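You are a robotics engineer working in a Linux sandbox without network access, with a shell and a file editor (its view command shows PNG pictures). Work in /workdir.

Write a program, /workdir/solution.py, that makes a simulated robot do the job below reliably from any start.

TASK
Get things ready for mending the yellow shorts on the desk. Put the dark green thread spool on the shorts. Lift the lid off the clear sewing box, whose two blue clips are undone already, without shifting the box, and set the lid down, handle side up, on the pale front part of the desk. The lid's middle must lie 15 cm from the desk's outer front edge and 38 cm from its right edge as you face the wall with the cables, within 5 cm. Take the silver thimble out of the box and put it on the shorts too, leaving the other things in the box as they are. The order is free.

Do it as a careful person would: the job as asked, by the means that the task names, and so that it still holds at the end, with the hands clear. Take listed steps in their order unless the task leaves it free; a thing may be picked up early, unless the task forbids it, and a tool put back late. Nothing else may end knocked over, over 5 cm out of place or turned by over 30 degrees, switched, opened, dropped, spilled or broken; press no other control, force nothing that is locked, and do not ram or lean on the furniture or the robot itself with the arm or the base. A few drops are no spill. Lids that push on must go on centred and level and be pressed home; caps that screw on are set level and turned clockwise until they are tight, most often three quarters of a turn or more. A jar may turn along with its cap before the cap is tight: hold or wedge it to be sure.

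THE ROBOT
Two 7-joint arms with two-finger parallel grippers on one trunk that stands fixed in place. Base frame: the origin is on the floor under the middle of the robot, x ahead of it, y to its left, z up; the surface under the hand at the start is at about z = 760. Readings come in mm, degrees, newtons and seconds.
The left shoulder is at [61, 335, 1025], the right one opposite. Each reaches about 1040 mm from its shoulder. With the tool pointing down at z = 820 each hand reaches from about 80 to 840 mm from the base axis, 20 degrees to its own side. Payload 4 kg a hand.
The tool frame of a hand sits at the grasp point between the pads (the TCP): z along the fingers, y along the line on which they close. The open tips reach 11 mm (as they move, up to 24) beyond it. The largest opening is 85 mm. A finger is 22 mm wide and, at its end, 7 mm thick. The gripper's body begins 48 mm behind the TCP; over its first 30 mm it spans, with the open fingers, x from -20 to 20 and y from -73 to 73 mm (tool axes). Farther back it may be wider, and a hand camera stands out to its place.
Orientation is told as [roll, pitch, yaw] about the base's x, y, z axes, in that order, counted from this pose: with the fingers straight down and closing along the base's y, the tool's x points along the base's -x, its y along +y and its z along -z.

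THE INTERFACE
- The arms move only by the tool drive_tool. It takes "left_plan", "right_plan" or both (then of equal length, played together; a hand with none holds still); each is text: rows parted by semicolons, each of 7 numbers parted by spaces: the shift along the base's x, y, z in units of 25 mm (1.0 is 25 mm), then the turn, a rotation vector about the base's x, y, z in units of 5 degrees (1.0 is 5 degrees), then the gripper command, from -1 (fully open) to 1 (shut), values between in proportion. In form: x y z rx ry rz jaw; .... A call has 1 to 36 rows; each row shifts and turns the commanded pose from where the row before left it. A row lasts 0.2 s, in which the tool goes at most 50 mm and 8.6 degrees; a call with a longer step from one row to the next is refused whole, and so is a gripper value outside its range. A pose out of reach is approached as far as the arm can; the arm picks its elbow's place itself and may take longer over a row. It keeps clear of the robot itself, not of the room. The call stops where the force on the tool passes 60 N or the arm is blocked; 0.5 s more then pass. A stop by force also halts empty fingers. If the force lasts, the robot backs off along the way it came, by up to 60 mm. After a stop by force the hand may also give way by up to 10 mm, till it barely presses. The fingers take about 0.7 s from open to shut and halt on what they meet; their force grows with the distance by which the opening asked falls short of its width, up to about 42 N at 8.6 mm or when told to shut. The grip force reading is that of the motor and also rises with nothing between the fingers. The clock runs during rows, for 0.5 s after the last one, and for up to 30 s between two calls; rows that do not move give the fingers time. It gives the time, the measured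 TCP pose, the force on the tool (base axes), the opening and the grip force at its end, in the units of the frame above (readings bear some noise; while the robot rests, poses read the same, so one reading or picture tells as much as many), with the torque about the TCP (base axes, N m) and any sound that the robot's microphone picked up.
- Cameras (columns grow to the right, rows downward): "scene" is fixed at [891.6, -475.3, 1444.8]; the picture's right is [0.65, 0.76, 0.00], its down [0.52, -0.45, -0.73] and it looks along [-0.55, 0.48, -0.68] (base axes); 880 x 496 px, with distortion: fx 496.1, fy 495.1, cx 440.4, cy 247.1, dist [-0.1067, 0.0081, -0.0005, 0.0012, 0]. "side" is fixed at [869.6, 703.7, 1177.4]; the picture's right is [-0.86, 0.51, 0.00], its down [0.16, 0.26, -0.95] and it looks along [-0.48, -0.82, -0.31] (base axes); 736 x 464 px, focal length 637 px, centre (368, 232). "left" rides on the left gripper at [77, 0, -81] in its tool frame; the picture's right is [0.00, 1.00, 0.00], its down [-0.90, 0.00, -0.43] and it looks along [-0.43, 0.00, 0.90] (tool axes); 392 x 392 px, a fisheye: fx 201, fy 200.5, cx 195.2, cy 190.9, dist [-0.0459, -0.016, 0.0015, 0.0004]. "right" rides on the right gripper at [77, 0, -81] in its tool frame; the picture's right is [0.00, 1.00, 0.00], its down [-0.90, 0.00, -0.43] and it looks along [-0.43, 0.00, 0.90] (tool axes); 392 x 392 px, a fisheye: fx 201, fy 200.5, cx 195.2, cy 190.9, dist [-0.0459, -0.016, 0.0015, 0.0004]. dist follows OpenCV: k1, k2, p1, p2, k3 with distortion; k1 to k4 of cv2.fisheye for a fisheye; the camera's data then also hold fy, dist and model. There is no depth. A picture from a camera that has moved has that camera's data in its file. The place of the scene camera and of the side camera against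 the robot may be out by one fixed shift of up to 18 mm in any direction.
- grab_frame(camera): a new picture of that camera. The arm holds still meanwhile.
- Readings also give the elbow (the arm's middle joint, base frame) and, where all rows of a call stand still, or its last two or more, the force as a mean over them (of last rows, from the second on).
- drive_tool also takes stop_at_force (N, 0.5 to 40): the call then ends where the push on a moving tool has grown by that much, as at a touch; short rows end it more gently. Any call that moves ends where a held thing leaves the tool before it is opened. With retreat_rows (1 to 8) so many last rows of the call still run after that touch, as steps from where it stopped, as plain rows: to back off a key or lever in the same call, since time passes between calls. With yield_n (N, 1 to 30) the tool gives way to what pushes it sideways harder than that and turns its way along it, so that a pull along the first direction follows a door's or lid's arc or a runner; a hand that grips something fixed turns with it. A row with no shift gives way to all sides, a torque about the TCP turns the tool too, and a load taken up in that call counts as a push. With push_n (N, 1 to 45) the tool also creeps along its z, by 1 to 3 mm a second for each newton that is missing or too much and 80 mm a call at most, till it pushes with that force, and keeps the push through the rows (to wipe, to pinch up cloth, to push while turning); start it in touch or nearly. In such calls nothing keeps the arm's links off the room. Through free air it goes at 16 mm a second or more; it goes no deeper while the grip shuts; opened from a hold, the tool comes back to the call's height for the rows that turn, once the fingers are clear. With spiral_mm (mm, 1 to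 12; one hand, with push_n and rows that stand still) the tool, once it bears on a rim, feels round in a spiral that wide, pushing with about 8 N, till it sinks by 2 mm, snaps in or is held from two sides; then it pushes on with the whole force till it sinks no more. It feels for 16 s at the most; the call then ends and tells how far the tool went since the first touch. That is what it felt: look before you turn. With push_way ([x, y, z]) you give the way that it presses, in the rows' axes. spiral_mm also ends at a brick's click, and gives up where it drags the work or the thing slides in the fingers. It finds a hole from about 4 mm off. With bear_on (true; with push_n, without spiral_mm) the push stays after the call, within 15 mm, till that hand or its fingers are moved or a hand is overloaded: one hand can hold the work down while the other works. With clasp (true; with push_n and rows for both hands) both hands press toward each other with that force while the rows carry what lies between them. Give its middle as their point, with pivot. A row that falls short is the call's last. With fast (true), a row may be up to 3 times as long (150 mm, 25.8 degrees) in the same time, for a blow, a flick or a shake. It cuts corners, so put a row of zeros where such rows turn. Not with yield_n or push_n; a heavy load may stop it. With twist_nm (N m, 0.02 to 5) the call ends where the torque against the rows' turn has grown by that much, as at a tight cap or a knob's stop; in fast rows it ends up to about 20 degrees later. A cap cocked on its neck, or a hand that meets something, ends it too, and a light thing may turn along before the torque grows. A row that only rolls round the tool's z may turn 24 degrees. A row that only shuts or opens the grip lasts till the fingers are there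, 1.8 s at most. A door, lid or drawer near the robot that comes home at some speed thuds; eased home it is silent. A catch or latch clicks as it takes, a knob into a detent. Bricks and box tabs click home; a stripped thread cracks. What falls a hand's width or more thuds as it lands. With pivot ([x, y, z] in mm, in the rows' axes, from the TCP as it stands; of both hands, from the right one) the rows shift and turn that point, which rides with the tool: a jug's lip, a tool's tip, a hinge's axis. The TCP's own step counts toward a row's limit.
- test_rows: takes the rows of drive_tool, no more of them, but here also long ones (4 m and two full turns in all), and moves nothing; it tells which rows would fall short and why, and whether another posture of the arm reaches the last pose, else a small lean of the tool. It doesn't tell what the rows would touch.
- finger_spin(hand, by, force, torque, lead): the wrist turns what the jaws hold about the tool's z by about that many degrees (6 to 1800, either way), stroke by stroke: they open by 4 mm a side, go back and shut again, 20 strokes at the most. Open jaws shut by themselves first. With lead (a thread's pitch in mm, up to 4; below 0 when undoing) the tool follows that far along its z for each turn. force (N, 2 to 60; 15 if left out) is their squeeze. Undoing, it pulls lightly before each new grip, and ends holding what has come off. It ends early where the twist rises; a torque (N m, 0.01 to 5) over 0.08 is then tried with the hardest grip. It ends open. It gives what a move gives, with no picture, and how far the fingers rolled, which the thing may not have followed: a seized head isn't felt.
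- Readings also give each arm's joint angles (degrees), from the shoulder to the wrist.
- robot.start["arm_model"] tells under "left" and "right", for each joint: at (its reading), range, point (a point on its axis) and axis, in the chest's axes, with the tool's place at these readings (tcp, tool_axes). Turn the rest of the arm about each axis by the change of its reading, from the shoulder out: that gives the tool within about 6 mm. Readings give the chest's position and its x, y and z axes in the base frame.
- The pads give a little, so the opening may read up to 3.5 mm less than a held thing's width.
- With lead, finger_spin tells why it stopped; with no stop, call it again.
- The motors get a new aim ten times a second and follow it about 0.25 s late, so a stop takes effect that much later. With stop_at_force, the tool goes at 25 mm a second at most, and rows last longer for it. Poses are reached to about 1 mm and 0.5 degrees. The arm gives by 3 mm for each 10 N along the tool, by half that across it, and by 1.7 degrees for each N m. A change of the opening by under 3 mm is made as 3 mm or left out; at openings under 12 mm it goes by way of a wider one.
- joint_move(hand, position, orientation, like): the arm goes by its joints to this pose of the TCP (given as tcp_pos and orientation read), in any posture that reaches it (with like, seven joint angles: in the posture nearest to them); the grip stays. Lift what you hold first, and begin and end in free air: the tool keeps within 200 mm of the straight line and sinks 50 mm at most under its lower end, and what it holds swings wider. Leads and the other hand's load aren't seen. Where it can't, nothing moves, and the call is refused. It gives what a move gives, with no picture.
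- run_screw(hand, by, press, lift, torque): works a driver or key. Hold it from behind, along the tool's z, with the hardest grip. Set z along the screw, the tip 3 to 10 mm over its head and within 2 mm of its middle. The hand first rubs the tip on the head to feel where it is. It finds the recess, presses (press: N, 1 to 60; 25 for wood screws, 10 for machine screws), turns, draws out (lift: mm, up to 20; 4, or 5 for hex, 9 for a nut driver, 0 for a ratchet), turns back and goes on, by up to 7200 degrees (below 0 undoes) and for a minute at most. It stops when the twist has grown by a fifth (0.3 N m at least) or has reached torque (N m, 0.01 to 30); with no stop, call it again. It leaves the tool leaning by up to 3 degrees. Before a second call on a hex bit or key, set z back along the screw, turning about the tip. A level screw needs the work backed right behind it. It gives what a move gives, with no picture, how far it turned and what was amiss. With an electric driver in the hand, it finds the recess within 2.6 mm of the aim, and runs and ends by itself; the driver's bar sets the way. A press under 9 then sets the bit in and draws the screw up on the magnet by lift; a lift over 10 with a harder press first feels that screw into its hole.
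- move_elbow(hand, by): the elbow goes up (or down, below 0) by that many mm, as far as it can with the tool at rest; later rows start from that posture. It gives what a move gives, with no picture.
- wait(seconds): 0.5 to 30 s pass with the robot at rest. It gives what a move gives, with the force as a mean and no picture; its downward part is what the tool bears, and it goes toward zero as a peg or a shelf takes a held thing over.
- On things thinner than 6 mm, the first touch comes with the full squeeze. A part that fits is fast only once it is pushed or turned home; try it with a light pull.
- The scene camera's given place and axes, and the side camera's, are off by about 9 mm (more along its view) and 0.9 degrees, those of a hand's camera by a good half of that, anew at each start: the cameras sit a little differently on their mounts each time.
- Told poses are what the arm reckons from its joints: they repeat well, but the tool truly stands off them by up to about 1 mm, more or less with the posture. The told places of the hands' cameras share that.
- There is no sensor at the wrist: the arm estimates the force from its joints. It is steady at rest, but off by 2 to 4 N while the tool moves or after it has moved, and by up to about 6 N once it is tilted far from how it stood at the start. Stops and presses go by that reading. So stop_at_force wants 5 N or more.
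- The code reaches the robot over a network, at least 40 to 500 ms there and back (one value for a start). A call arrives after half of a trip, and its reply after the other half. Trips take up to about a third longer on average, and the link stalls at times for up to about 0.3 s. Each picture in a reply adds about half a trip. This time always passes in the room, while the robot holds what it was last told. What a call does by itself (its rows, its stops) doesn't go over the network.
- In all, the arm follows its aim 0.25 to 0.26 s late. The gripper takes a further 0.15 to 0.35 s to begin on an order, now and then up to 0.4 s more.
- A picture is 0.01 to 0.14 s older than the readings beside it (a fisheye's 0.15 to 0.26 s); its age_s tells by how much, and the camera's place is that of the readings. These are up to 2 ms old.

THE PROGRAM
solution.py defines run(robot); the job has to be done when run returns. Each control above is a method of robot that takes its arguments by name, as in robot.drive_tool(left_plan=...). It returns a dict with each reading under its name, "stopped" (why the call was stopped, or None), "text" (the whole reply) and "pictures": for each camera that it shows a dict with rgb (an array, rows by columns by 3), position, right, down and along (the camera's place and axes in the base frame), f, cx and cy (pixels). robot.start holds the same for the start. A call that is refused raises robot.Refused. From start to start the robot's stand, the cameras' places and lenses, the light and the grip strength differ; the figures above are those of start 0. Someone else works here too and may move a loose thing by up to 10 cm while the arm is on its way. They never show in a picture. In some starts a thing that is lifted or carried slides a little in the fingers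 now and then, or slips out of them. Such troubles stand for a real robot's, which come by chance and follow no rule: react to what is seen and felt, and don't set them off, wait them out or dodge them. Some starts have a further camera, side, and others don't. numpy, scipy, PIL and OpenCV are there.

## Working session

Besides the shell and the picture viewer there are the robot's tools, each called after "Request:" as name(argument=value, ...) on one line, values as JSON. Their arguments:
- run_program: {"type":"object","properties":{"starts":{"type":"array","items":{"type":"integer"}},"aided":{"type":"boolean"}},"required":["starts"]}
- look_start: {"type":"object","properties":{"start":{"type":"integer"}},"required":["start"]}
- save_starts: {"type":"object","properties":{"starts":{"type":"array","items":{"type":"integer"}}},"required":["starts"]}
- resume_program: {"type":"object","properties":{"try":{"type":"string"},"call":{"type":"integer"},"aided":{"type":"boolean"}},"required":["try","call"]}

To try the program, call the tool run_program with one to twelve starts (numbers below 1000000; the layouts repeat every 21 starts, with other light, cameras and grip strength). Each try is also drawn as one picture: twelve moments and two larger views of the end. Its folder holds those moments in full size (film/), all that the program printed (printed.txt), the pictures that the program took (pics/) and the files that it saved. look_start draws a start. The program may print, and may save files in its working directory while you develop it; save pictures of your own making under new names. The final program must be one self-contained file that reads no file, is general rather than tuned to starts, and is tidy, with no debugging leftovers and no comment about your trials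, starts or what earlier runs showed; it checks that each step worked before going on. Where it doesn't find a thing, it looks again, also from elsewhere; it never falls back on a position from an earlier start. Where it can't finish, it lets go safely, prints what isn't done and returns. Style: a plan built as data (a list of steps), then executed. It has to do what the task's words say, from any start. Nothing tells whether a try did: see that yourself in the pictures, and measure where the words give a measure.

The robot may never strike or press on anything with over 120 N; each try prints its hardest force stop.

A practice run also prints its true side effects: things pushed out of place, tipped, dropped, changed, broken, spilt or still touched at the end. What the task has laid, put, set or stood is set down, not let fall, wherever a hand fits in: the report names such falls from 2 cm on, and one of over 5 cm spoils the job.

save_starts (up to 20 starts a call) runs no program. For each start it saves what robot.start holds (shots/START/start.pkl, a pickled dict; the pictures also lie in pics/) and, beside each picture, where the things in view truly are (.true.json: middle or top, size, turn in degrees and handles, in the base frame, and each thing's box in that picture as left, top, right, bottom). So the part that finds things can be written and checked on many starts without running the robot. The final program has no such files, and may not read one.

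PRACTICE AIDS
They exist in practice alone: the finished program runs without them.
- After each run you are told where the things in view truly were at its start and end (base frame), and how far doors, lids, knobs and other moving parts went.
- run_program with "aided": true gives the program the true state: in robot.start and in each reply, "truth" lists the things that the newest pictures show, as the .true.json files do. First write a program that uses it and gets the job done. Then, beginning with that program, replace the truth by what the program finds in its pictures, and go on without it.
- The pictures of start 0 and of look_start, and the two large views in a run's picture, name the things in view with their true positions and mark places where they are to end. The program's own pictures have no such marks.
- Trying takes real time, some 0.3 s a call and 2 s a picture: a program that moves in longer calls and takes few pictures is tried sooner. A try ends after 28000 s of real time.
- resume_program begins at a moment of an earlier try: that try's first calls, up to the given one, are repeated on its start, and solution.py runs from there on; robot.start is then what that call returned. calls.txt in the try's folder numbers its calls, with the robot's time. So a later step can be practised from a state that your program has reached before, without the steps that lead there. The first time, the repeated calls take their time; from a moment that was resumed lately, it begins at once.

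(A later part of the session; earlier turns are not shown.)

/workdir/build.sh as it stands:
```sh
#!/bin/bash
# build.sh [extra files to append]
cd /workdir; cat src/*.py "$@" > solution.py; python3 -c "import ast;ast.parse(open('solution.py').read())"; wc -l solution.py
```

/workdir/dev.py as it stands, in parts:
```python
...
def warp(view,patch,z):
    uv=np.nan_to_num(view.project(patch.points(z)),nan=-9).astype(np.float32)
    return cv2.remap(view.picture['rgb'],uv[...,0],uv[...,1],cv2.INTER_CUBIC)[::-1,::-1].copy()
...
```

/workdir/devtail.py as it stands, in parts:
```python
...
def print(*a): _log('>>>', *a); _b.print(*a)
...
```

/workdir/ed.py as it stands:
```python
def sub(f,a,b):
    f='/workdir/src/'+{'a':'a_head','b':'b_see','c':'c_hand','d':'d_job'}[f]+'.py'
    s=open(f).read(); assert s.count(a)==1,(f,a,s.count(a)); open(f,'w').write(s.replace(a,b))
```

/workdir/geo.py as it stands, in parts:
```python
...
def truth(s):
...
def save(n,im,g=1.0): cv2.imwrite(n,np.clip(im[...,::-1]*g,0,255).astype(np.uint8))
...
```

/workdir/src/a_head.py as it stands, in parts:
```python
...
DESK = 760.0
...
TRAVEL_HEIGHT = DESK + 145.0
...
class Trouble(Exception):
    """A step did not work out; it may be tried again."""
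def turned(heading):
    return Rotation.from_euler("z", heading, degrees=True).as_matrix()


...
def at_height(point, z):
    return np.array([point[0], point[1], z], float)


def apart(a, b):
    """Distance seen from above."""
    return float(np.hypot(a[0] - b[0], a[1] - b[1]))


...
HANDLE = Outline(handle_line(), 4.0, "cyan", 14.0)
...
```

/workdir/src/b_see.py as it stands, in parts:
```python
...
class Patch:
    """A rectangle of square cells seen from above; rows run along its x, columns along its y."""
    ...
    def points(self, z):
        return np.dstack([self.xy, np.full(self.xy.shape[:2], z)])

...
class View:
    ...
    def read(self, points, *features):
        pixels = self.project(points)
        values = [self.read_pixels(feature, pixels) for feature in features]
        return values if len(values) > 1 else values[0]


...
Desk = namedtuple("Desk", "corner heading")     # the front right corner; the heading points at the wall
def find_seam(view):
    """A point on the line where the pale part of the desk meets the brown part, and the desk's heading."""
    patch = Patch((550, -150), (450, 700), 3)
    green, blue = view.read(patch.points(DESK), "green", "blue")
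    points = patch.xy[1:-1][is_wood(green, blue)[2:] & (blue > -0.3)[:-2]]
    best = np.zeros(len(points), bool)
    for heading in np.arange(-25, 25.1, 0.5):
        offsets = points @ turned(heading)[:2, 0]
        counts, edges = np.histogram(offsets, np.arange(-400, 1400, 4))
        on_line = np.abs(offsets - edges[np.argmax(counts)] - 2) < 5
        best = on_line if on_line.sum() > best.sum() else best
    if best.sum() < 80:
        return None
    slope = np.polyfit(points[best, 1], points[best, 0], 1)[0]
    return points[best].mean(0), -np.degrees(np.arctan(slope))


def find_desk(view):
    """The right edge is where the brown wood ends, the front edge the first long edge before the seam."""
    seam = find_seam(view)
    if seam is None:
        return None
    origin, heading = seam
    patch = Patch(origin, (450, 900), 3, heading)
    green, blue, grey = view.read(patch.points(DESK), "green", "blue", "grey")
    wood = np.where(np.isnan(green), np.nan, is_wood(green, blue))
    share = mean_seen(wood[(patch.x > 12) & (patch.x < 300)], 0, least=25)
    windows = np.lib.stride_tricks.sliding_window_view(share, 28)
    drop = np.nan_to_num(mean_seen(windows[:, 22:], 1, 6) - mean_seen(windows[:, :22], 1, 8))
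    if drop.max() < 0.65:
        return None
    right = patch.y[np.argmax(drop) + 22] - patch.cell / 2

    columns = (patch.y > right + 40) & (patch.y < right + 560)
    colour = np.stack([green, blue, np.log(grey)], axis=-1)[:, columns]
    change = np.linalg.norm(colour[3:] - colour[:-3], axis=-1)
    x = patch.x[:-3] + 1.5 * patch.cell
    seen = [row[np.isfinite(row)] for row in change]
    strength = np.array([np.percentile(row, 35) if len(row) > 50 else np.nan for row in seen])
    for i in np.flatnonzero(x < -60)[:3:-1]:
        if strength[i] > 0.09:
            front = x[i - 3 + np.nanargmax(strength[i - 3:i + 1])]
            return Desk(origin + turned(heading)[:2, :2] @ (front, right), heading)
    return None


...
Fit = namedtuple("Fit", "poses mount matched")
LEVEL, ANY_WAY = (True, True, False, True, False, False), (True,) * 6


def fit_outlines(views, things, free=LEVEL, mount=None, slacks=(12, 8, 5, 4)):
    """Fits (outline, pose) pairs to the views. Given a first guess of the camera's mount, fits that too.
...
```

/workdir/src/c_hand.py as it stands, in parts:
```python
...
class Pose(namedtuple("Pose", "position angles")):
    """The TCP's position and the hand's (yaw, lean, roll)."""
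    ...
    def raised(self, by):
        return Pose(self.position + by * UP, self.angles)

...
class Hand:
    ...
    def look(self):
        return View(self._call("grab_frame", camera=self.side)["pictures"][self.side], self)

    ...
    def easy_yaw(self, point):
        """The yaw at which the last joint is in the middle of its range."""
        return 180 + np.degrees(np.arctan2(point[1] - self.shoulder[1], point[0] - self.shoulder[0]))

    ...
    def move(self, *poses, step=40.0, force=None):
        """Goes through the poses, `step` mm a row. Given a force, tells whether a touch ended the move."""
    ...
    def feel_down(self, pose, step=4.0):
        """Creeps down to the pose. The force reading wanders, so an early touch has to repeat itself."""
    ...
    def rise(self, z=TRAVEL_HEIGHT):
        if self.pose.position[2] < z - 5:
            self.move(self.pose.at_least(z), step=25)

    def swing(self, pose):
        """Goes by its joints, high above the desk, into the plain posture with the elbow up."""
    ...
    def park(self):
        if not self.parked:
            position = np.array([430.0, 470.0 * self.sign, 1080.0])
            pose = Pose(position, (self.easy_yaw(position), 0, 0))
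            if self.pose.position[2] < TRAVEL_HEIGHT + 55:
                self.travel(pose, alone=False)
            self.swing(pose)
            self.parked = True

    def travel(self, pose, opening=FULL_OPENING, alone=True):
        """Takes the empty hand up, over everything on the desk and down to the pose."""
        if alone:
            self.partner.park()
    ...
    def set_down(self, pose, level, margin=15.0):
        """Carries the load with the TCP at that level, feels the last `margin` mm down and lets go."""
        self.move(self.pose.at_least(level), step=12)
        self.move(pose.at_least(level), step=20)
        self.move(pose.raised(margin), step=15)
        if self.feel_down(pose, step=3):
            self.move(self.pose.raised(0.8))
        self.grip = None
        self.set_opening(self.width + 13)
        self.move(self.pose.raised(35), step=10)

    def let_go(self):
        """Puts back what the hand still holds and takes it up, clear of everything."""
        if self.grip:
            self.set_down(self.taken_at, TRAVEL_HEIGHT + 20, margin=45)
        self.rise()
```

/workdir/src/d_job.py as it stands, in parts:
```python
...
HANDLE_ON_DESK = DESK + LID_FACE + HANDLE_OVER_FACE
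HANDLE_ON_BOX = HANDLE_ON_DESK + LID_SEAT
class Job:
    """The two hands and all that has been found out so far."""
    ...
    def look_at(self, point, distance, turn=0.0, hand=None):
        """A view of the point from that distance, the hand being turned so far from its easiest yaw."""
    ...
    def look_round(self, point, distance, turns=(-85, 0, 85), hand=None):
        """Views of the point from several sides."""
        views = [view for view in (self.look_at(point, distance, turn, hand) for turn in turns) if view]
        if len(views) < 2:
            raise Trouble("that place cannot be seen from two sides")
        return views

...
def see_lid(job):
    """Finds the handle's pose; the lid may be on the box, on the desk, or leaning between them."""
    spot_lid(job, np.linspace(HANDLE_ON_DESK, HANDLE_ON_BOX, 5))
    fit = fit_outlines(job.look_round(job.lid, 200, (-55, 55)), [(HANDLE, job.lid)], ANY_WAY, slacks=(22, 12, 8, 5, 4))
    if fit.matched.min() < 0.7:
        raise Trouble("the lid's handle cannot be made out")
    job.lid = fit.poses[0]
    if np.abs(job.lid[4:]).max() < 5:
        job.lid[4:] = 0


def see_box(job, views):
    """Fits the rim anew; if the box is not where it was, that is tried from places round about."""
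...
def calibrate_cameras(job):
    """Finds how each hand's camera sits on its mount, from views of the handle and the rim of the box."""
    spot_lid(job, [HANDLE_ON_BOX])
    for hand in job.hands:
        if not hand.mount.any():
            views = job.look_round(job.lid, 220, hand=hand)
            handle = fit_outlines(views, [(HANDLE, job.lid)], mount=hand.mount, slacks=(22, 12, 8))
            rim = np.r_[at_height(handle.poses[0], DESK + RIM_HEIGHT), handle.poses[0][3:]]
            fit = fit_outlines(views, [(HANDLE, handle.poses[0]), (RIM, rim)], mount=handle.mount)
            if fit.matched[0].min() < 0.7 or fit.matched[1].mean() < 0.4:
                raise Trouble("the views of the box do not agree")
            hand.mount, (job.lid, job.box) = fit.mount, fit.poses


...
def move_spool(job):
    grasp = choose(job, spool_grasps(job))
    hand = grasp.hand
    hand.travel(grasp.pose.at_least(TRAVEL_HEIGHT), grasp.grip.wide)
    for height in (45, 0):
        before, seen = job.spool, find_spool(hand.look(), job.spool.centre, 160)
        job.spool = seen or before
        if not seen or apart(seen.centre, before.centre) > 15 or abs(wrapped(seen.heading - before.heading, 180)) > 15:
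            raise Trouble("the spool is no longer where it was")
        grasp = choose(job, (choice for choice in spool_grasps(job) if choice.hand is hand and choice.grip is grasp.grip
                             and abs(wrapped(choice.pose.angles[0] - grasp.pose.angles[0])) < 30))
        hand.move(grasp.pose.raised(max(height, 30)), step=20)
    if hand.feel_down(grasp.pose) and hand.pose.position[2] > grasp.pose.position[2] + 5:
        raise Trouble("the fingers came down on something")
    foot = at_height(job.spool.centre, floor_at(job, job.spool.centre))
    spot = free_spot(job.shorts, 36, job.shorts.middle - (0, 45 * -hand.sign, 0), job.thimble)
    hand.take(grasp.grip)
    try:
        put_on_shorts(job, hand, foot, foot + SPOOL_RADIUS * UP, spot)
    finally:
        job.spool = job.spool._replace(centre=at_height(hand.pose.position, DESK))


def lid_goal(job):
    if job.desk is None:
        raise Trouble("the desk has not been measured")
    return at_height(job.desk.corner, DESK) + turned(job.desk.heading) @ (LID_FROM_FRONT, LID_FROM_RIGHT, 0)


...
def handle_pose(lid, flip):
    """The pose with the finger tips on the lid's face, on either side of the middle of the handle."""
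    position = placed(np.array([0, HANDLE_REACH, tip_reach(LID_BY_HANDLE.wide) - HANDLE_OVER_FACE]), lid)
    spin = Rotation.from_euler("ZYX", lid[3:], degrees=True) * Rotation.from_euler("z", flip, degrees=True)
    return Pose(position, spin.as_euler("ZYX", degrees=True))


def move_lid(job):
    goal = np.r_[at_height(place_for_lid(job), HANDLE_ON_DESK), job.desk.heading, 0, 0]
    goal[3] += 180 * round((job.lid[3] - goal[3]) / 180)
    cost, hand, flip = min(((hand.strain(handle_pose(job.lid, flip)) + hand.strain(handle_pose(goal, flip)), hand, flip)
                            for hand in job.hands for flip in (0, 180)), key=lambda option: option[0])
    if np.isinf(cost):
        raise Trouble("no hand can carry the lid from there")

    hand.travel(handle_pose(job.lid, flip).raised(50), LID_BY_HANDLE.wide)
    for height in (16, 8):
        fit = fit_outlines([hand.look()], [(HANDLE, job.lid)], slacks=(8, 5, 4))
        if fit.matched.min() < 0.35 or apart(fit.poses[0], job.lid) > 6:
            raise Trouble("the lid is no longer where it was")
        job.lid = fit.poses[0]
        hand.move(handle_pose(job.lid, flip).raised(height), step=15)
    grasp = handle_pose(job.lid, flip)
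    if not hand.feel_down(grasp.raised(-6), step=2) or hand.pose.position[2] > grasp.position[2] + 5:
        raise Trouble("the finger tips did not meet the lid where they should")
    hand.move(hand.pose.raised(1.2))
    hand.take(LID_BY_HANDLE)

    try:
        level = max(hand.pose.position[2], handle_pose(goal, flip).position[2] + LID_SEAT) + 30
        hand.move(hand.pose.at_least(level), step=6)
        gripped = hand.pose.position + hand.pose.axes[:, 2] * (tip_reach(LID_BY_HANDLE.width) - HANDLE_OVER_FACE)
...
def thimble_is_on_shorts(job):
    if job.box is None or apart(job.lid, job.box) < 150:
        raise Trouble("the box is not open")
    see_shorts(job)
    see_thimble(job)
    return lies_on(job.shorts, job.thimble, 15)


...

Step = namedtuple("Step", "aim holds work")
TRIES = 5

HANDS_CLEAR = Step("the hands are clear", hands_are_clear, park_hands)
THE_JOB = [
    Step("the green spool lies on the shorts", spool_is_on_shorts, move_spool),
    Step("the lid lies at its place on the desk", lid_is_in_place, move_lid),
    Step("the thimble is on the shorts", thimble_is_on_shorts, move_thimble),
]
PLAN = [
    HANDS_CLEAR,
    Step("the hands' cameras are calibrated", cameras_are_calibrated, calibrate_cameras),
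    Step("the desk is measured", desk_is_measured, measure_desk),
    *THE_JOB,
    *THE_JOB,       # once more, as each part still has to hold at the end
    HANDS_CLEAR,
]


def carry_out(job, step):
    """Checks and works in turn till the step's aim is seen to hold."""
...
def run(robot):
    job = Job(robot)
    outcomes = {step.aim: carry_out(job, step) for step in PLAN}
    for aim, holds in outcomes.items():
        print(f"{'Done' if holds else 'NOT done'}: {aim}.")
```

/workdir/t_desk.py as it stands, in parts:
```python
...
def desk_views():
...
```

```bash
cd /workdir && cat > e1.py <<'EOF'
from ed import sub
sub('b','''    """The right edge is where the brown wood ends, the front edge the first long edge before the seam."""''',
'''    """The right edge is where the brown wood ends, the front edge where the pale part's tint ends."""''')
sub('b','''    green, blue, grey = view.read(patch.points(DESK), "green", "blue", "grey")
    wood = np.where''','''    green, blue = view.read(patch.points(DESK), "green", "blue")
    wood = np.where''')
sub('b','''    columns = (patch.y > right + 40) & (patch.y < right + 560)
    colour = np.stack([green, blue, np.log(grey)], axis=-1)[:, columns]
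    change = np.linalg.norm(colour[3:] - colour[:-3], axis=-1)
    x = patch.x[:-3] + 1.5 * patch.cell
    seen = [row[np.isfinite(row)] for row in change]
    strength = np.array([np.percentile(row, 35) if len(row) > 50 else np.nan for row in seen])
    for i in np.flatnonzero(x < -60)[:3:-1]:
        if strength[i] > 0.09:
            front = x[i - 3 + np.nanargmax(strength[i - 3:i + 1])]
            return Desk(origin + turned(heading)[:2, :2] @ (front, right), heading)
    return None
''','''    rows = [row[np.isfinite(row)] for row in (green + blue)[:, (patch.y > right + 40) & (patch.y < right + 560)]]
    tint = np.array([np.median(row) if len(row) > 50 else np.nan for row in rows])
    change, x = np.abs(tint[6:] - tint[:-6]), patch.x[3:-3]
    for i in np.flatnonzero(x < -60)[:6:-1]:
        if change[i] > 0.04:
            front = x[i - 6 + np.nanargmax(change[i - 6:i + 1])]
            return Desk(origin + turned(heading)[:2, :2] @ (front, right), heading)
    return None
''')
sub('b','''LEVEL, ANY_WAY = (True, True, False, True, False, False), (True,) * 6
''','''SHIFTED, LEVEL, ANY_WAY = (np.isin(range(6), free) for free in ((0, 1), (0, 1, 3), range(6)))
''')
sub('d','''    fit = fit_outlines(job.look_round(job.lid, 200, (-55, 55)), [(HANDLE, job.lid)], ANY_WAY, slacks=(22, 12, 8, 5, 4))
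    if fit.matched.min() < 0.7:
        raise Trouble("the lid's handle cannot be made out")
    job.lid = fit.poses[0]
    if np.abs(job.lid[4:]).max() < 5:
        job.lid[4:] = 0
''','''    views = job.look_round(job.lid, 200)
    fit = fit_outlines(views, [(HANDLE, job.lid)], ANY_WAY, slacks=(22, 12, 8, 5, 4))
    z = min((HANDLE_ON_DESK, HANDLE_ON_BOX), key=lambda z: abs(z - fit.poses[0][2]))
    level = fit_outlines(views, [(HANDLE, (*fit.poses[0][:2], z, fit.poses[0][3], 0, 0))])
    if level.matched.mean() > fit.matched.mean() - 0.1:
        fit = level
    if fit.matched.min() < 0.7:
        raise Trouble("the lid's handle cannot be made out")
    job.lid = fit.poses[0]
    if job.lid[2] == HANDLE_ON_BOX and apart(job.lid, job.box) > 5:
        see_box(job, views)
''')
sub('d','''            views = job.look_round(job.lid, 220, hand=hand)
''','''            aside = turned(hand.easy_yaw(job.lid)) @ (0, 110, 0)
            views = job.look_round(job.lid, 220, (-85, 85), hand)
            views += filter(None, (job.look_at(job.lid[:3] + shift, 200, 0, hand) for shift in (aside, -aside)))
''')
sub('d','job.shorts.middle - (0, 45 * -hand.sign, 0)','job.shorts.middle - (0, 45, 0)')
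sub('d','''    for height in (16, 8):
        fit = fit_outlines([hand.look()], [(HANDLE, job.lid)], slacks=(8, 5, 4))
        if fit.matched.min() < 0.35 or apart(fit.poses[0], job.lid) > 6:
            raise Trouble("the lid is no longer where it was")
        job.lid = fit.poses[0]
        hand.move(handle_pose(job.lid, flip).raised(height), step=15)
    grasp = handle_pose(job.lid, flip)
''','''    fit = fit_outlines([hand.look()], [(HANDLE, job.lid)], SHIFTED, slacks=(8, 5, 4))
    if fit.matched.min() < 0.35 or apart(fit.poses[0], job.lid) > 6:
        raise Trouble("the lid is no longer where it was")
    job.lid = fit.poses[0]
    grasp = handle_pose(job.lid, flip)
    hand.move(grasp.raised(14), step=15)
''')
sub('d','''    if job.desk is None:
        raise Trouble("the desk has not been measured")
''','')
sub('d','''    if job.box is None or apart(job.lid, job.box) < 150:
        raise Trouble("the box is not open")
''','')
sub('d','''Step = namedtuple("Step", "aim holds work")
TRIES = 5

HANDS_CLEAR = Step("the hands are clear", hands_are_clear, park_hands)
THE_JOB = [
    Step("the green spool lies on the shorts", spool_is_on_shorts, move_spool),
    Step("the lid lies at its place on the desk", lid_is_in_place, move_lid),
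    Step("the thimble is on the shorts", thimble_is_on_shorts, move_thimble),
]
PLAN = [
    HANDS_CLEAR,
    Step("the hands' cameras are calibrated", cameras_are_calibrated, calibrate_cameras),
    Step("the desk is measured", desk_is_measured, measure_desk),
    *THE_JOB,
    *THE_JOB,       # once more, as each part still has to hold at the end
    HANDS_CLEAR,
]
''','''Step = namedtuple("Step", "aim holds work needs", defaults=[()])
TRIES = 5

HANDS = Step("the hands are clear", hands_are_clear, park_hands)
CAMERAS = Step("the hands' cameras are calibrated", cameras_are_calibrated, calibrate_cameras)
EDGES = Step("the desk's edges are measured", desk_is_measured, measure_desk)
SPOOL = Step("the green spool lies on the shorts", spool_is_on_shorts, move_spool)
LID = Step("the lid lies at its place on the desk", lid_is_in_place, move_lid, needs=(CAMERAS, EDGES))
THIMBLE = Step("the thimble is on the shorts", thimble_is_on_shorts, move_thimble, needs=(LID,))

PLAN = [
    HANDS, CAMERAS, EDGES,
    SPOOL, LID, THIMBLE,
    SPOOL, LID, THIMBLE,        # once more, as each part still has to hold at the end
    HANDS,
]
''')
sub('d','''    job = Job(robot)
    outcomes = {step.aim: carry_out(job, step) for step in PLAN}
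    for aim, holds in outcomes.items():
        print(f"{'Done' if holds else 'NOT done'}: {aim}.")
''','''    job, done = Job(robot), {}
    for step in PLAN:
        done[step] = all(done[need] for need in step.needs) and carry_out(job, step)
    for step, holds in done.items():
        print(f"{'Done' if holds else 'NOT done'}: {step.aim}.")
''')
sub('c','''            self.swing(pose)
            self.parked = True
''','''            try:
                self.swing(pose)
            except Trouble:
                self.move(pose)
            self.parked = True
''')
sub('c','''        self.move(pose.raised(margin), step=15)
        if self.feel_down(pose, step=3):
''','''        self.move(pose.raised(margin), step=15)
        self.release(pose)

    def release(self, pose):
        if self.feel_down(pose, step=3):
''')
sub('c','''        """Puts back what the hand still holds and takes it up, clear of everything."""
        if self.grip:
            self.set_down(self.taken_at, TRAVEL_HEIGHT + 20, margin=45)
        self.rise()
''','''        """Puts back what the hand still holds, or else lowers it where it is; then takes the hand up."""
        try:
            if self.grip:
                self.set_down(self.taken_at, TRAVEL_HEIGHT + 20, margin=45)
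        except Trouble:
            if self.grip:
                self.release(Pose(at_height(self.pose.position, DESK + 25), self.pose.angles))
        self.rise()
''')
EOF
python3 e1.py && python3 t_desk.py 2>&1 | grep found
```

```text
007_start1 true 340.0 -510.0 seam [ 607. -167.] found [-0.7 18.3]
008_start2 true 340.0 -560.0 seam [ 619. -282.] found [ 0.2 14.6]
008_start4 true 290.0 -560.0 seam [ 565. -288.] found [-0.7  9.2]
008_start5 true 190.0 -510.0 seam [ 464. -235.] found [-1.7 14.9]
008_start6 true 240.0 -560.0 seam [ 517. -279.] found [-3.  16.1]
008_start7 true 190.0 -560.0 seam [ 458. -259.] found [ 3.1 15.5]
008_start8 true 340.0 -510.0 seam [ 613. -220.] found [-0.5 22.1]
008_start9 true 340.0 -560.0 seam [ 616. -273.] found [ 5.8 18.9]
009_start1 true 340.0 -510.0 seam [ 611. -248.] found [8.9 8.6]
009_start1 true 340.0 -510.0 seam [607. -67.] found [ 3.7 12. ]
009_start3 true 290.0 -460.0 seam [ 560. -220.] found [7.5 5.3]
009_start3 true 290.0 -460.0 seam [559. -93.] found [7.4 7.2]
009_start3 true 290.0 -460.0 seam [ 561. -253.] found [ 5.9 10.2]
009_start3 true 290.0 -460.0 seam [ 561. -201.] found [ 8.  10.4]
```

```bash
cd /workdir && cat > t_desk2.py <<'EOF'
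from t_desk import *
ims=[]
for run,view in desk_views()[8:]:
    s=int(run.split('start')[1]); T=truth(s%21); box=T['sewing box']['centre']
    right=-560+box[1]-150; front=190+box[0]-370
    p=Patch((front+280,right),(330,80),1.0)
    im=np.clip(warp(view,p,DESK)*1.4,0,255).astype(np.uint8)
    im[::8,80]=(255,0,0); im[330+280,::4]=(255,0,0)
    ims.append(im)
save('v/m.png',np.hstack(ims))
EOF
python3 t_desk2.py
```

```text
(no output)
```

View /workdir/v/m.png

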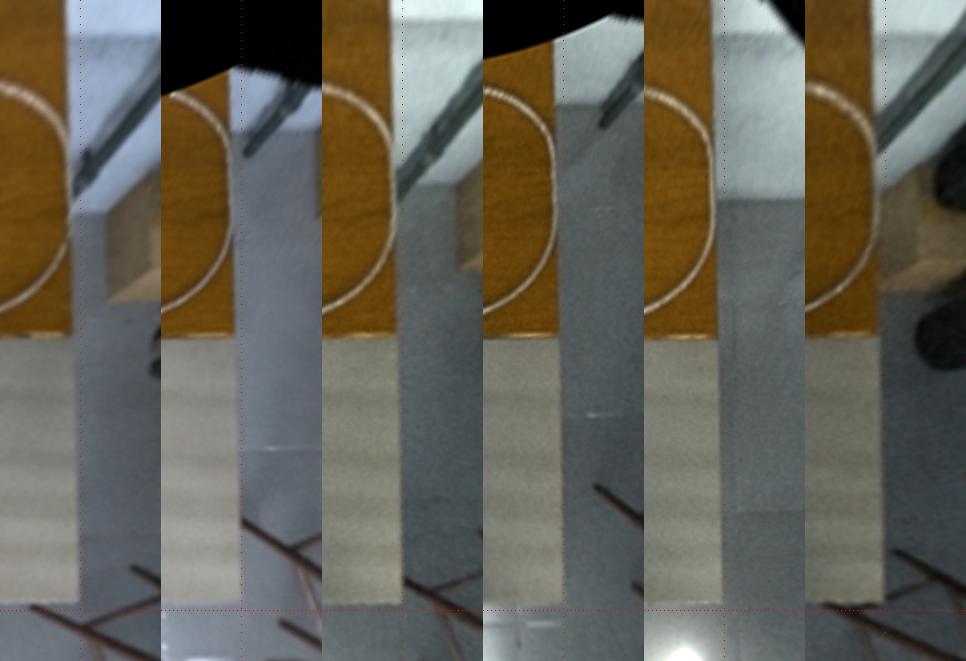

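```bash
cd /workdir && ./build.sh devtail.py
```

```text
1153 solution.py
```

Request:
run_program(starts=[10,11,12,13,14,15,16,17,18,19,20,21], aided=true)

```text
start 10: the program ran to its end; ended at 175 s after 86 calls; force stops 0; side effects: none; picture: runs/010_start10/film.png
truly, at the start (base frame, mm): thread spool middle [853.0, -18.0, 772.0], turned -16.0 degrees; pair of shorts middle [717.0, 154.0, 766.0], its own corners [[639.0, 287.0, 761.0], [625.0, 291.0, 761.0], [655.0, -71.0, 762.0], [605.0, 52.0, 762.0]], 56% lying open; sewing box lid middle [470.0, 250.0, 847.0], turned 0.0 degrees; desk top top [748.0, 174.0, 760.0], turned -90.0 degrees; thimble middle [518.0, 180.0, 775.0], turned 0.0 degrees; sewing box handle middle [470.0, 278.0, 853.0], turned to -0.0 degrees (shut 0.0, open 180.0); sewing box front latch middle [470.0, 393.0, 823.0], turned to 100.0 degrees (shut 0.0, open 100.0); sewing box middle [470.0, 250.0, 802.0], turned 0.0 degrees; thread spool middle [500.0, 316.0, 773.0], turned 0.0 degrees; thread spool middle [472.0, 316.0, 773.0], turned 0.0 degrees; thread spool middle [528.0, 316.0, 773.0], turned 0.0 degrees; thread spool middle [444.0, 316.0, 773.0], turned 0.0 degrees; thread spool middle [416.0, 316.0, 773.0], turned 0.0 degrees; marking chalk middle [509.0, 244.0, 767.0], turned 20.0 degrees; needle case lid middle [445.0, 195.0, 778.0], turned 0.0 degrees; sewing box rear latch middle [470.0, 107.0, 823.0], turned to 100.0 degrees (shut 0.0, open 100.0)
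truly, at the end (base frame, mm): thread spool middle [711.0, 122.0, 776.0], turned 160.0 degrees; pair of shorts middle [718.0, 156.0, 765.0], its own corners [[640.0, 289.0, 761.0], [626.0, 294.0, 761.0], [656.0, -68.0, 762.0], [606.0, 55.0, 762.0]], 56% lying open; sewing box lid middle [470.0, 250.0, 847.0], turned 0.0 degrees; desk top top [748.0, 174.0, 760.0], turned -90.0 degrees; thimble middle [518.0, 180.0, 775.0], turned 0.0 degrees; sewing box front latch middle [470.0, 393.0, 823.0], turned to 100.0 degrees (shut 0.0, open 100.0); sewing box handle middle [470.0, 278.0, 853.0], turned to -0.0 degrees (shut 0.0, open 180.0); thread spool middle [444.0, 316.0, 773.0], turned 0.0 degrees; thread spool middle [416.0, 316.0, 773.0], turned 0.0 degrees; thread spool middle [472.0, 316.0, 773.0], turned 0.0 degrees; thread spool middle [500.0, 316.0, 773.0], turned 0.0 degrees; thread spool middle [528.0, 316.0, 773.0], turned 0.0 degrees; sewing box middle [470.0, 250.0, 802.0], turned 0.0 degrees; marking chalk middle [509.0, 244.0, 767.0], turned 20.0 degrees; needle case lid middle [445.0, 195.0, 778.0], turned 0.0 degrees; needle case middle [445.0, 195.0, 770.0], turned 0.0 degrees
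truly, parts that move: sewing box handle turns from 0 (shut) to 180 (open) degrees: -0 at the start, -0 to -0 on the way, -0 at the end; sewing box front latch turns from 0 (shut) to 100 (open) degrees: 100 at the start, 100 to 100 on the way, 100 at the end; sewing box rear latch turns from 0 (shut) to 100 (open) degrees: 100 at the start, 100 to 100 on the way, 100 at the end; adapter switch slides from 0 (shut) to 2 (open) mm: -0 at the start, -0 to -0 on the way, -0 at the end
While seeing to it that the hands' cameras are calibrated: the views of the box do not agree.
While seeing to it that the hands' cameras are calibrated: the views of the box do not agree.
While seeing to it that the hands' cameras are calibrated: the views of the box do not agree.
While seeing to it that the hands' cameras are calibrated: the views of the box do not agree.
While seeing to it that the hands' cameras are calibrated: the views of the box do not agree.
Done: the hands are clear.
NOT done: the hands' cameras are calibrated.
Done: the desk's edges are measured.
Done: the green spool lies on the shorts.
NOT done: the lid lies at its place on the desk.
NOT done: the thimble is on the shorts.

start 11: the program ran to its end; ended at 171 s after 84 calls; force stops 0; side effects: none; picture: runs/010_start11/film.png
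truly, at the start (base frame, mm): thread spool middle [853.0, -118.0, 772.0], turned -16.0 degrees; pair of shorts middle [717.0, 54.0, 766.0], its own corners [[639.0, 187.0, 761.0], [625.0, 191.0, 761.0], [655.0, -171.0, 762.0], [605.0, -47.0, 762.0]], 56% lying open; sewing box lid middle [470.0, 150.0, 847.0], turned 0.0 degrees; desk top top [747.0, 74.0, 760.0], turned -90.0 degrees; thimble middle [518.0, 80.0, 775.0], turned 0.0 degrees; sewing box handle middle [470.0, 178.0, 853.0], turned to -0.0 degrees (shut 0.0, open 180.0); sewing box front latch middle [470.0, 293.0, 823.0], turned to 100.0 degrees (shut 0.0, open 100.0); thread spool middle [499.0, 216.0, 773.0], turned 0.0 degrees; thread spool middle [471.0, 216.0, 773.0], turned 0.0 degrees; sewing box middle [470.0, 150.0, 802.0], turned 0.0 degrees; thread spool middle [527.0, 216.0, 773.0], turned 0.0 degrees; thread spool middle [443.0, 216.0, 773.0], turned 0.0 degrees; thread spool middle [415.0, 216.0, 773.0], turned 0.0 degrees; marking chalk middle [509.0, 144.0, 767.0], turned 20.0 degrees; needle case lid middle [445.0, 95.0, 778.0], turned 0.0 degrees; needle case middle [445.0, 95.0, 770.0], turned 0.0 degrees
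truly, at the end (base frame, mm): thread spool middle [686.0, 13.0, 775.0], turned 18.0 degrees; pair of shorts middle [717.0, 54.0, 766.0], its own corners [[639.0, 187.0, 761.0], [625.0, 191.0, 761.0], [655.0, -171.0, 762.0], [605.0, -47.0, 762.0]], 56% lying open; sewing box lid middle [470.0, 150.0, 847.0], turned 0.0 degrees; desk top top [747.0, 74.0, 760.0], turned -90.0 degrees; thimble middle [518.0, 80.0, 775.0], turned 0.0 degrees; sewing box front latch middle [470.0, 293.0, 823.0], turned to 100.0 degrees (shut 0.0, open 100.0); sewing box handle middle [470.0, 178.0, 853.0], turned to -0.0 degrees (shut 0.0, open 180.0); thread spool middle [443.0, 216.0, 773.0], turned 0.0 degrees; thread spool middle [415.0, 216.0, 773.0], turned 0.0 degrees; wrist strap middle [626.0, -330.0, 762.0]; thread spool middle [471.0, 216.0, 773.0], turned 0.0 degrees; thread spool middle [499.0, 216.0, 773.0], turned 0.0 degrees; thread spool middle [527.0, 216.0, 773.0], turned 0.0 degrees; charging cable plug middle [675.0, -348.0, 763.0], turned -54.0 degrees; power bank middle [711.0, -415.0, 772.0], turned -101.0 degrees; sewing box middle [470.0, 150.0, 802.0], turned 0.0 degrees
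truly, parts that move: sewing box handle turns from 0 (shut) to 180 (open) degrees: -0 at the start, -0 to -0 on the way, -0 at the end; sewing box front latch turns from 0 (shut) to 100 (open) degrees: 100 at the start, 100 to 100 on the way, 100 at the end; sewing box rear latch turns from 0 (shut) to 100 (open) degrees: 100 at the start, 100 to 100 on the way, 100 at the end; adapter switch slides from 0 (shut) to 2 (open) mm: -0 at the start, -0 to -0 on the way, -0 at the end
While seeing to it that the hands' cameras are calibrated: the views of the box do not agree.
While seeing to it that the hands' cameras are calibrated: the views of the box do not agree.
While seeing to it that the hands' cameras are calibrated: the views of the box do not agree.
While seeing to it that the hands' cameras are calibrated: the views of the box do not agree.
While seeing to it that the hands' cameras are calibrated: the views of the box do not agree.
Done: the hands are clear.
NOT done: the hands' cameras are calibrated.
Done: the desk's edges are measured.
Done: the green spool lies on the shorts.
NOT done: the lid lies at its place on the desk.
NOT done: the thimble is on the shorts.

start 12: the program ran to its end; ended at 167 s after 91 calls; force stops 0; side effects: none; picture: runs/010_start12/film.png
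truly, at the start (base frame, mm): thread spool middle [753.0, -68.0, 772.0], turned -16.0 degrees; pair of shorts middle [617.0, 104.0, 766.0], its own corners [[539.0, 237.0, 761.0], [525.0, 241.0, 761.0], [555.0, -121.0, 762.0], [505.0, 2.0, 762.0]], 56% lying open; sewing box lid middle [370.0, 200.0, 847.0], turned 0.0 degrees; desk top top [648.0, 124.0, 760.0], turned -90.0 degrees; thimble middle [418.0, 130.0, 775.0], turned 0.0 degrees; sewing box handle middle [370.0, 228.0, 853.0], turned to -0.0 degrees (shut 0.0, open 180.0); sewing box front latch middle [370.0, 343.0, 823.0], turned to 100.0 degrees (shut 0.0, open 100.0); thread spool middle [428.0, 266.0, 773.0], turned 0.0 degrees; thread spool middle [400.0, 266.0, 773.0], turned 0.0 degrees; sewing box middle [370.0, 200.0, 802.0], turned 0.0 degrees; thread spool middle [372.0, 266.0, 773.0], turned 0.0 degrees; thread spool middle [344.0, 266.0, 773.0], turned 0.0 degrees; marking chalk middle [409.0, 194.0, 767.0], turned 20.0 degrees; thread spool middle [316.0, 266.0, 773.0], turned 0.0 degrees; needle case lid middle [345.0, 145.0, 778.0], turned 0.0 degrees; sewing box rear latch middle [370.0, 57.0, 823.0], turned to 100.0 degrees (shut 0.0, open 100.0)
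truly, at the end (base frame, mm): thread spool middle [612.0, 59.0, 776.0], turned 160.0 degrees; pair of shorts middle [617.0, 103.0, 765.0], its own corners [[539.0, 236.0, 761.0], [525.0, 240.0, 761.0], [555.0, -122.0, 762.0], [505.0, 2.0, 762.0]], 56% lying open; sewing box lid middle [370.0, 200.0, 847.0], turned 0.0 degrees; desk top top [648.0, 124.0, 760.0], turned -90.0 degrees; thimble middle [418.0, 130.0, 775.0], turned 0.0 degrees; sewing box front latch middle [370.0, 343.0, 823.0], turned to 100.0 degrees (shut 0.0, open 100.0); sewing box handle middle [370.0, 228.0, 853.0], turned to -0.0 degrees (shut 0.0, open 180.0); thread spool middle [428.0, 266.0, 773.0], turned 0.0 degrees; thread spool middle [400.0, 266.0, 773.0], turned 0.0 degrees; power bank middle [611.0, -365.0, 772.0], turned -101.0 degrees; thread spool middle [372.0, 266.0, 773.0], turned 0.0 degrees; thread spool middle [344.0, 266.0, 773.0], turned 0.0 degrees; wrist strap middle [526.0, -280.0, 762.0]; thread spool middle [316.0, 266.0, 773.0], turned 0.0 degrees; charging cable plug middle [575.0, -298.0, 763.0], turned -54.0 degrees; sewing box middle [370.0, 200.0, 802.0], turned 0.0 degrees
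truly, parts that move: sewing box handle turns from 0 (shut) to 180 (open) degrees: -0 at the start, -0 to -0 on the way, -0 at the end; sewing box front latch turns from 0 (shut) to 100 (open) degrees: 100 at the start, 100 to 100 on the way, 100 at the end; sewing box rear latch turns from 0 (shut) to 100 (open) degrees: 100 at the start, 100 to 100 on the way, 100 at the end; adapter switch slides from 0 (shut) to 2 (open) mm: -0 at the start, -0 to -0 on the way, -0 at the end
While seeing to it that the hands' cameras are calibrated: the views of the box do not agree.
While seeing to it that the hands' cameras are calibrated: the views of the box do not agree.
While seeing to it that the hands' cameras are calibrated: the views of the box do not agree.
While seeing to it that the hands' cameras are calibrated: the views of the box do not agree.
While seeing to it that the hands' cameras are calibrated: the views of the box do not agree.
While seeing to it that the green spool lies on the shorts: the spool is no longer where it was.
Done: the hands are clear.
NOT done: the hands' cameras are calibrated.
Done: the desk's edges are measured.
Done: the green spool lies on the shorts.
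NOT done: the lid lies at its place on the desk.
NOT done: the thimble is on the shorts.

start 13: the program ran to its end; ended at 158 s after 86 calls; force stops 0; side effects: none; picture: runs/010_start13/film.png
truly, at the start (base frame, mm): thread spool middle [803.0, -118.0, 772.0], turned -16.0 degrees; pair of shorts middle [667.0, 54.0, 766.0], its own corners [[589.0, 187.0, 761.0], [575.0, 191.0, 761.0], [605.0, -171.0, 762.0], [555.0, -48.0, 762.0]], 56% lying open; sewing box lid middle [420.0, 150.0, 847.0], turned 0.0 degrees; desk top top [698.0, 74.0, 760.0], turned -90.0 degrees; thimble middle [468.0, 80.0, 775.0], turned 0.0 degrees; sewing box handle middle [420.0, 178.0, 853.0], turned to -0.0 degrees (shut 0.0, open 180.0); sewing box front latch middle [420.0, 293.0, 823.0], turned to 100.0 degrees (shut 0.0, open 100.0); sewing box middle [420.0, 150.0, 802.0], turned 0.0 degrees; sewing box rear latch middle [420.0, 7.0, 823.0], turned to 100.0 degrees (shut 0.0, open 100.0); thread spool middle [422.0, 216.0, 773.0], turned 0.0 degrees; thread spool middle [450.0, 216.0, 773.0], turned 0.0 degrees; thread spool middle [394.0, 216.0, 773.0], turned 0.0 degrees; needle case lid middle [395.0, 95.0, 778.0], turned 0.0 degrees; thread spool middle [478.0, 216.0, 773.0], turned 0.0 degrees; marking chalk middle [459.0, 144.0, 767.0], turned 20.0 degrees; thread spool middle [366.0, 216.0, 773.0], turned 0.0 degrees
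truly, at the end (base frame, mm): thread spool middle [642.0, 26.0, 775.0], turned -9.0 degrees; pair of shorts middle [667.0, 54.0, 766.0], its own corners [[589.0, 187.0, 761.0], [575.0, 191.0, 761.0], [605.0, -171.0, 762.0], [555.0, -48.0, 762.0]], 56% lying open; sewing box lid middle [420.0, 150.0, 847.0], turned 0.0 degrees; desk top top [698.0, 74.0, 760.0], turned -90.0 degrees; thimble middle [468.0, 80.0, 775.0], turned 0.0 degrees; sewing box front latch middle [420.0, 293.0, 823.0], turned to 100.0 degrees (shut 0.0, open 100.0); sewing box handle middle [420.0, 178.0, 853.0], turned to -0.0 degrees (shut 0.0, open 180.0); wrist strap middle [576.0, -330.0, 762.0]; power bank middle [661.0, -415.0, 772.0], turned -101.0 degrees; charging cable plug middle [625.0, -348.0, 763.0], turned -54.0 degrees; thread spool middle [422.0, 216.0, 773.0], turned 0.0 degrees; thread spool middle [450.0, 216.0, 773.0], turned 0.0 degrees; thread spool middle [394.0, 216.0, 773.0], turned 0.0 degrees; thread spool middle [478.0, 216.0, 773.0], turned 0.0 degrees; thread spool middle [366.0, 216.0, 773.0], turned 0.0 degrees; handwritten list middle [695.0, 577.0, 760.0], its own corners [[567.0, 591.0, 760.0], [638.0, 462.0, 760.0], [822.0, 562.0, 760.0], [751.0, 692.0, 760.0]], 100% lying open
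truly, parts that move: sewing box handle turns from 0 (shut) to 180 (open) degrees: -0 at the start, -0 to -0 on the way, -0 at the end; sewing box front latch turns from 0 (shut) to 100 (open) degrees: 100 at the start, 100 to 100 on the way, 100 at the end; sewing box rear latch turns from 0 (shut) to 100 (open) degrees: 100 at the start, 100 to 100 on the way, 100 at the end
While seeing to it that the hands' cameras are calibrated: the views of the box do not agree.
While seeing to it that the hands' cameras are calibrated: the views of the box do not agree.
While seeing to it that the hands' cameras are calibrated: the views of the box do not agree.
While seeing to it that the hands' cameras are calibrated: the views of the box do not agree.
While seeing to it that the hands' cameras are calibrated: the views of the box do not agree.
Done: the hands are clear.
NOT done: the hands' cameras are calibrated.
Done: the desk's edges are measured.
Done: the green spool lies on the shorts.
NOT done: the lid lies at its place on the desk.
NOT done: the thimble is on the shorts.

start 14: the program ran to its end; ended at 172 s after 89 calls; force stops 0; side effects: none; picture: runs/010_start14/film.png
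truly, at the start (base frame, mm): thread spool middle [903.0, -118.0, 772.0], turned -16.0 degrees; pair of shorts middle [767.0, 54.0, 766.0], its own corners [[689.0, 187.0, 761.0], [675.0, 191.0, 761.0], [705.0, -171.0, 762.0], [655.0, -47.0, 762.0]], 56% lying open; sewing box lid middle [520.0, 150.0, 847.0], turned 0.0 degrees; desk top top [797.0, 74.0, 760.0], turned -90.0 degrees; thimble middle [568.0, 80.0, 775.0], turned 0.0 degrees; sewing box handle middle [520.0, 178.0, 853.0], turned to -0.0 degrees (shut 0.0, open 180.0); sewing box rear latch middle [520.0, 7.0, 823.0], turned to 100.0 degrees (shut 0.0, open 100.0); sewing box front latch middle [520.0, 293.0, 823.0], turned to 100.0 degrees (shut 0.0, open 100.0); sewing thread middle [685.0, -168.0, 760.0]; thread spool middle [465.0, 216.0, 773.0], turned 0.0 degrees; sewing box middle [520.0, 150.0, 802.0], turned 0.0 degrees; thread spool middle [493.0, 216.0, 773.0], turned 0.0 degrees; wrist strap middle [676.0, -330.0, 762.0]; thread spool middle [521.0, 216.0, 773.0], turned 0.0 degrees; needle case lid middle [495.0, 95.0, 778.0], turned 0.0 degrees; thread spool middle [549.0, 216.0, 773.0], turned 0.0 degrees
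truly, at the end (base frame, mm): thread spool middle [745.0, 4.0, 775.0], turned -5.0 degrees; pair of shorts middle [768.0, 57.0, 766.0], its own corners [[690.0, 191.0, 761.0], [677.0, 196.0, 761.0], [705.0, -167.0, 762.0], [655.0, -43.0, 762.0]], 56% lying open; sewing box lid middle [520.0, 150.0, 847.0], turned 0.0 degrees; desk top top [797.0, 74.0, 760.0], turned -90.0 degrees; thimble middle [568.0, 80.0, 775.0], turned 0.0 degrees; sewing box front latch middle [520.0, 293.0, 823.0], turned to 100.0 degrees (shut 0.0, open 100.0); sewing box handle middle [520.0, 178.0, 853.0], turned to -0.0 degrees (shut 0.0, open 180.0); thread spool middle [465.0, 216.0, 773.0], turned 0.0 degrees; thread spool middle [493.0, 216.0, 773.0], turned 0.0 degrees; thread spool middle [521.0, 216.0, 773.0], turned 0.0 degrees; thread spool middle [549.0, 216.0, 773.0], turned 0.0 degrees; thread spool middle [577.0, 216.0, 773.0], turned 0.0 degrees; wrist strap middle [676.0, -330.0, 762.0]; sewing box middle [520.0, 150.0, 802.0], turned 0.0 degrees
truly, parts that move: sewing box handle turns from 0 (shut) to 180 (open) degrees: -0 at the start, -0 to -0 on the way, -0 at the end; sewing box rear latch turns from 0 (shut) to 100 (open) degrees: 100 at the start, 100 to 100 on the way, 100 at the end; sewing box front latch turns from 0 (shut) to 100 (open) degrees: 100 at the start, 100 to 100 on the way, 100 at the end
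While seeing to it that the hands' cameras are calibrated: the views of the box do not agree.
While seeing to it that the hands' cameras are calibrated: the views of the box do not agree.
While seeing to it that the hands' cameras are calibrated: the views of the box do not agree.
While seeing to it that the hands' cameras are calibrated: the views of the box do not agree.
While seeing to it that the hands' cameras are calibrated: the views of the box do not agree.
Done: the hands are clear.
NOT done: the hands' cameras are calibrated.
Done: the desk's edges are measured.
Done: the green spool lies on the shorts.
NOT done: the lid lies at its place on the desk.
NOT done: the thimble is on the shorts.

start 15: the program ran to its end; ended at 157 s after 85 calls; force stops 0; side effects: none; picture: runs/010_start15/film.png
truly, at the start (base frame, mm): thread spool middle [853.0, -18.0, 772.0], turned -16.0 degrees; pair of shorts middle [717.0, 154.0, 766.0], its own corners [[639.0, 287.0, 761.0], [625.0, 291.0, 761.0], [655.0, -71.0, 762.0], [605.0, 52.0, 762.0]], 56% lying open; sewing box lid middle [470.0, 250.0, 847.0], turned 0.0 degrees; desk top top [748.0, 174.0, 760.0], turned -90.0 degrees; thimble middle [518.0, 180.0, 775.0], turned 0.0 degrees; sewing box handle middle [470.0, 278.0, 853.0], turned to -0.0 degrees (shut 0.0, open 180.0); sewing box front latch middle [470.0, 393.0, 823.0], turned to 100.0 degrees (shut 0.0, open 100.0); sewing box middle [470.0, 250.0, 802.0], turned 0.0 degrees; thread spool middle [472.0, 316.0, 773.0], turned 0.0 degrees; thread spool middle [444.0, 316.0, 773.0], turned 0.0 degrees; thread spool middle [500.0, 316.0, 773.0], turned 0.0 degrees; sewing box rear latch middle [470.0, 107.0, 823.0],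 turned to 100.0 degrees (shut 0.0, open 100.0); needle case lid middle [445.0, 195.0, 778.0], turned 0.0 degrees; thread spool middle [416.0, 316.0, 773.0], turned 0.0 degrees; thread spool middle [528.0, 316.0, 773.0], turned 0.0 degrees; marking chalk middle [509.0, 244.0, 767.0], turned 20.0 degrees
truly, at the end (base frame, mm): thread spool middle [705.0, 97.0, 776.0], turned 158.0 degrees; pair of shorts middle [718.0, 154.0, 765.0], its own corners [[639.0, 287.0, 761.0], [625.0, 291.0, 761.0], [655.0, -71.0, 762.0], [605.0, 52.0, 762.0]], 56% lying open; sewing box lid middle [470.0, 250.0, 847.0], turned 0.0 degrees; desk top top [748.0, 174.0, 760.0], turned -90.0 degrees; thimble middle [518.0, 180.0, 775.0], turned 0.0 degrees; sewing box front latch middle [470.0, 393.0, 823.0], turned to 100.0 degrees (shut 0.0, open 100.0); sewing box handle middle [470.0, 278.0, 853.0], turned to -0.0 degrees (shut 0.0, open 180.0); thread spool middle [444.0, 316.0, 773.0], turned 0.0 degrees; thread spool middle [416.0, 316.0, 773.0], turned 0.0 degrees; thread spool middle [472.0, 316.0, 773.0], turned 0.0 degrees; thread spool middle [500.0, 316.0, 773.0], turned 0.0 degrees; thread spool middle [528.0, 316.0, 773.0], turned 0.0 degrees; sewing box middle [470.0, 250.0, 802.0], turned 0.0 degrees; marking chalk middle [509.0, 244.0, 767.0], turned 20.0 degrees; needle case lid middle [445.0, 195.0, 778.0], turned 0.0 degrees; needle case middle [445.0, 195.0, 770.0], turned 0.0 degrees
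truly, parts that move: sewing box handle turns from 0 (shut) to 180 (open) degrees: -0 at the start, -0 to -0 on the way, -0 at the end; sewing box front latch turns from 0 (shut) to 100 (open) degrees: 100 at the start, 100 to 100 on the way, 100 at the end; sewing box rear latch turns from 0 (shut) to 100 (open) degrees: 100 at the start, 100 to 100 on the way, 100 at the end; adapter switch slides from 0 (shut) to 2 (open) mm: -0 at the start, -0 to -0 on the way, -0 at the end
While seeing to it that the hands' cameras are calibrated: the views of the box do not agree.
While seeing to it that the hands' cameras are calibrated: the views of the box do not agree.
While seeing to it that the hands' cameras are calibrated: the views of the box do not agree.
While seeing to it that the hands' cameras are calibrated: the views of the box do not agree.
While seeing to it that the hands' cameras are calibrated: the views of the box do not agree.
Done: the hands are clear.
NOT done: the hands' cameras are calibrated.
Done: the desk's edges are measured.
Done: the green spool lies on the shorts.
NOT done: the lid lies at its place on the desk.
NOT done: the thimble is on the shorts.

start 16: the program ran to its end; ended at 176 s after 88 calls; force stops 0; side effects: none; picture: runs/010_start16/film.png
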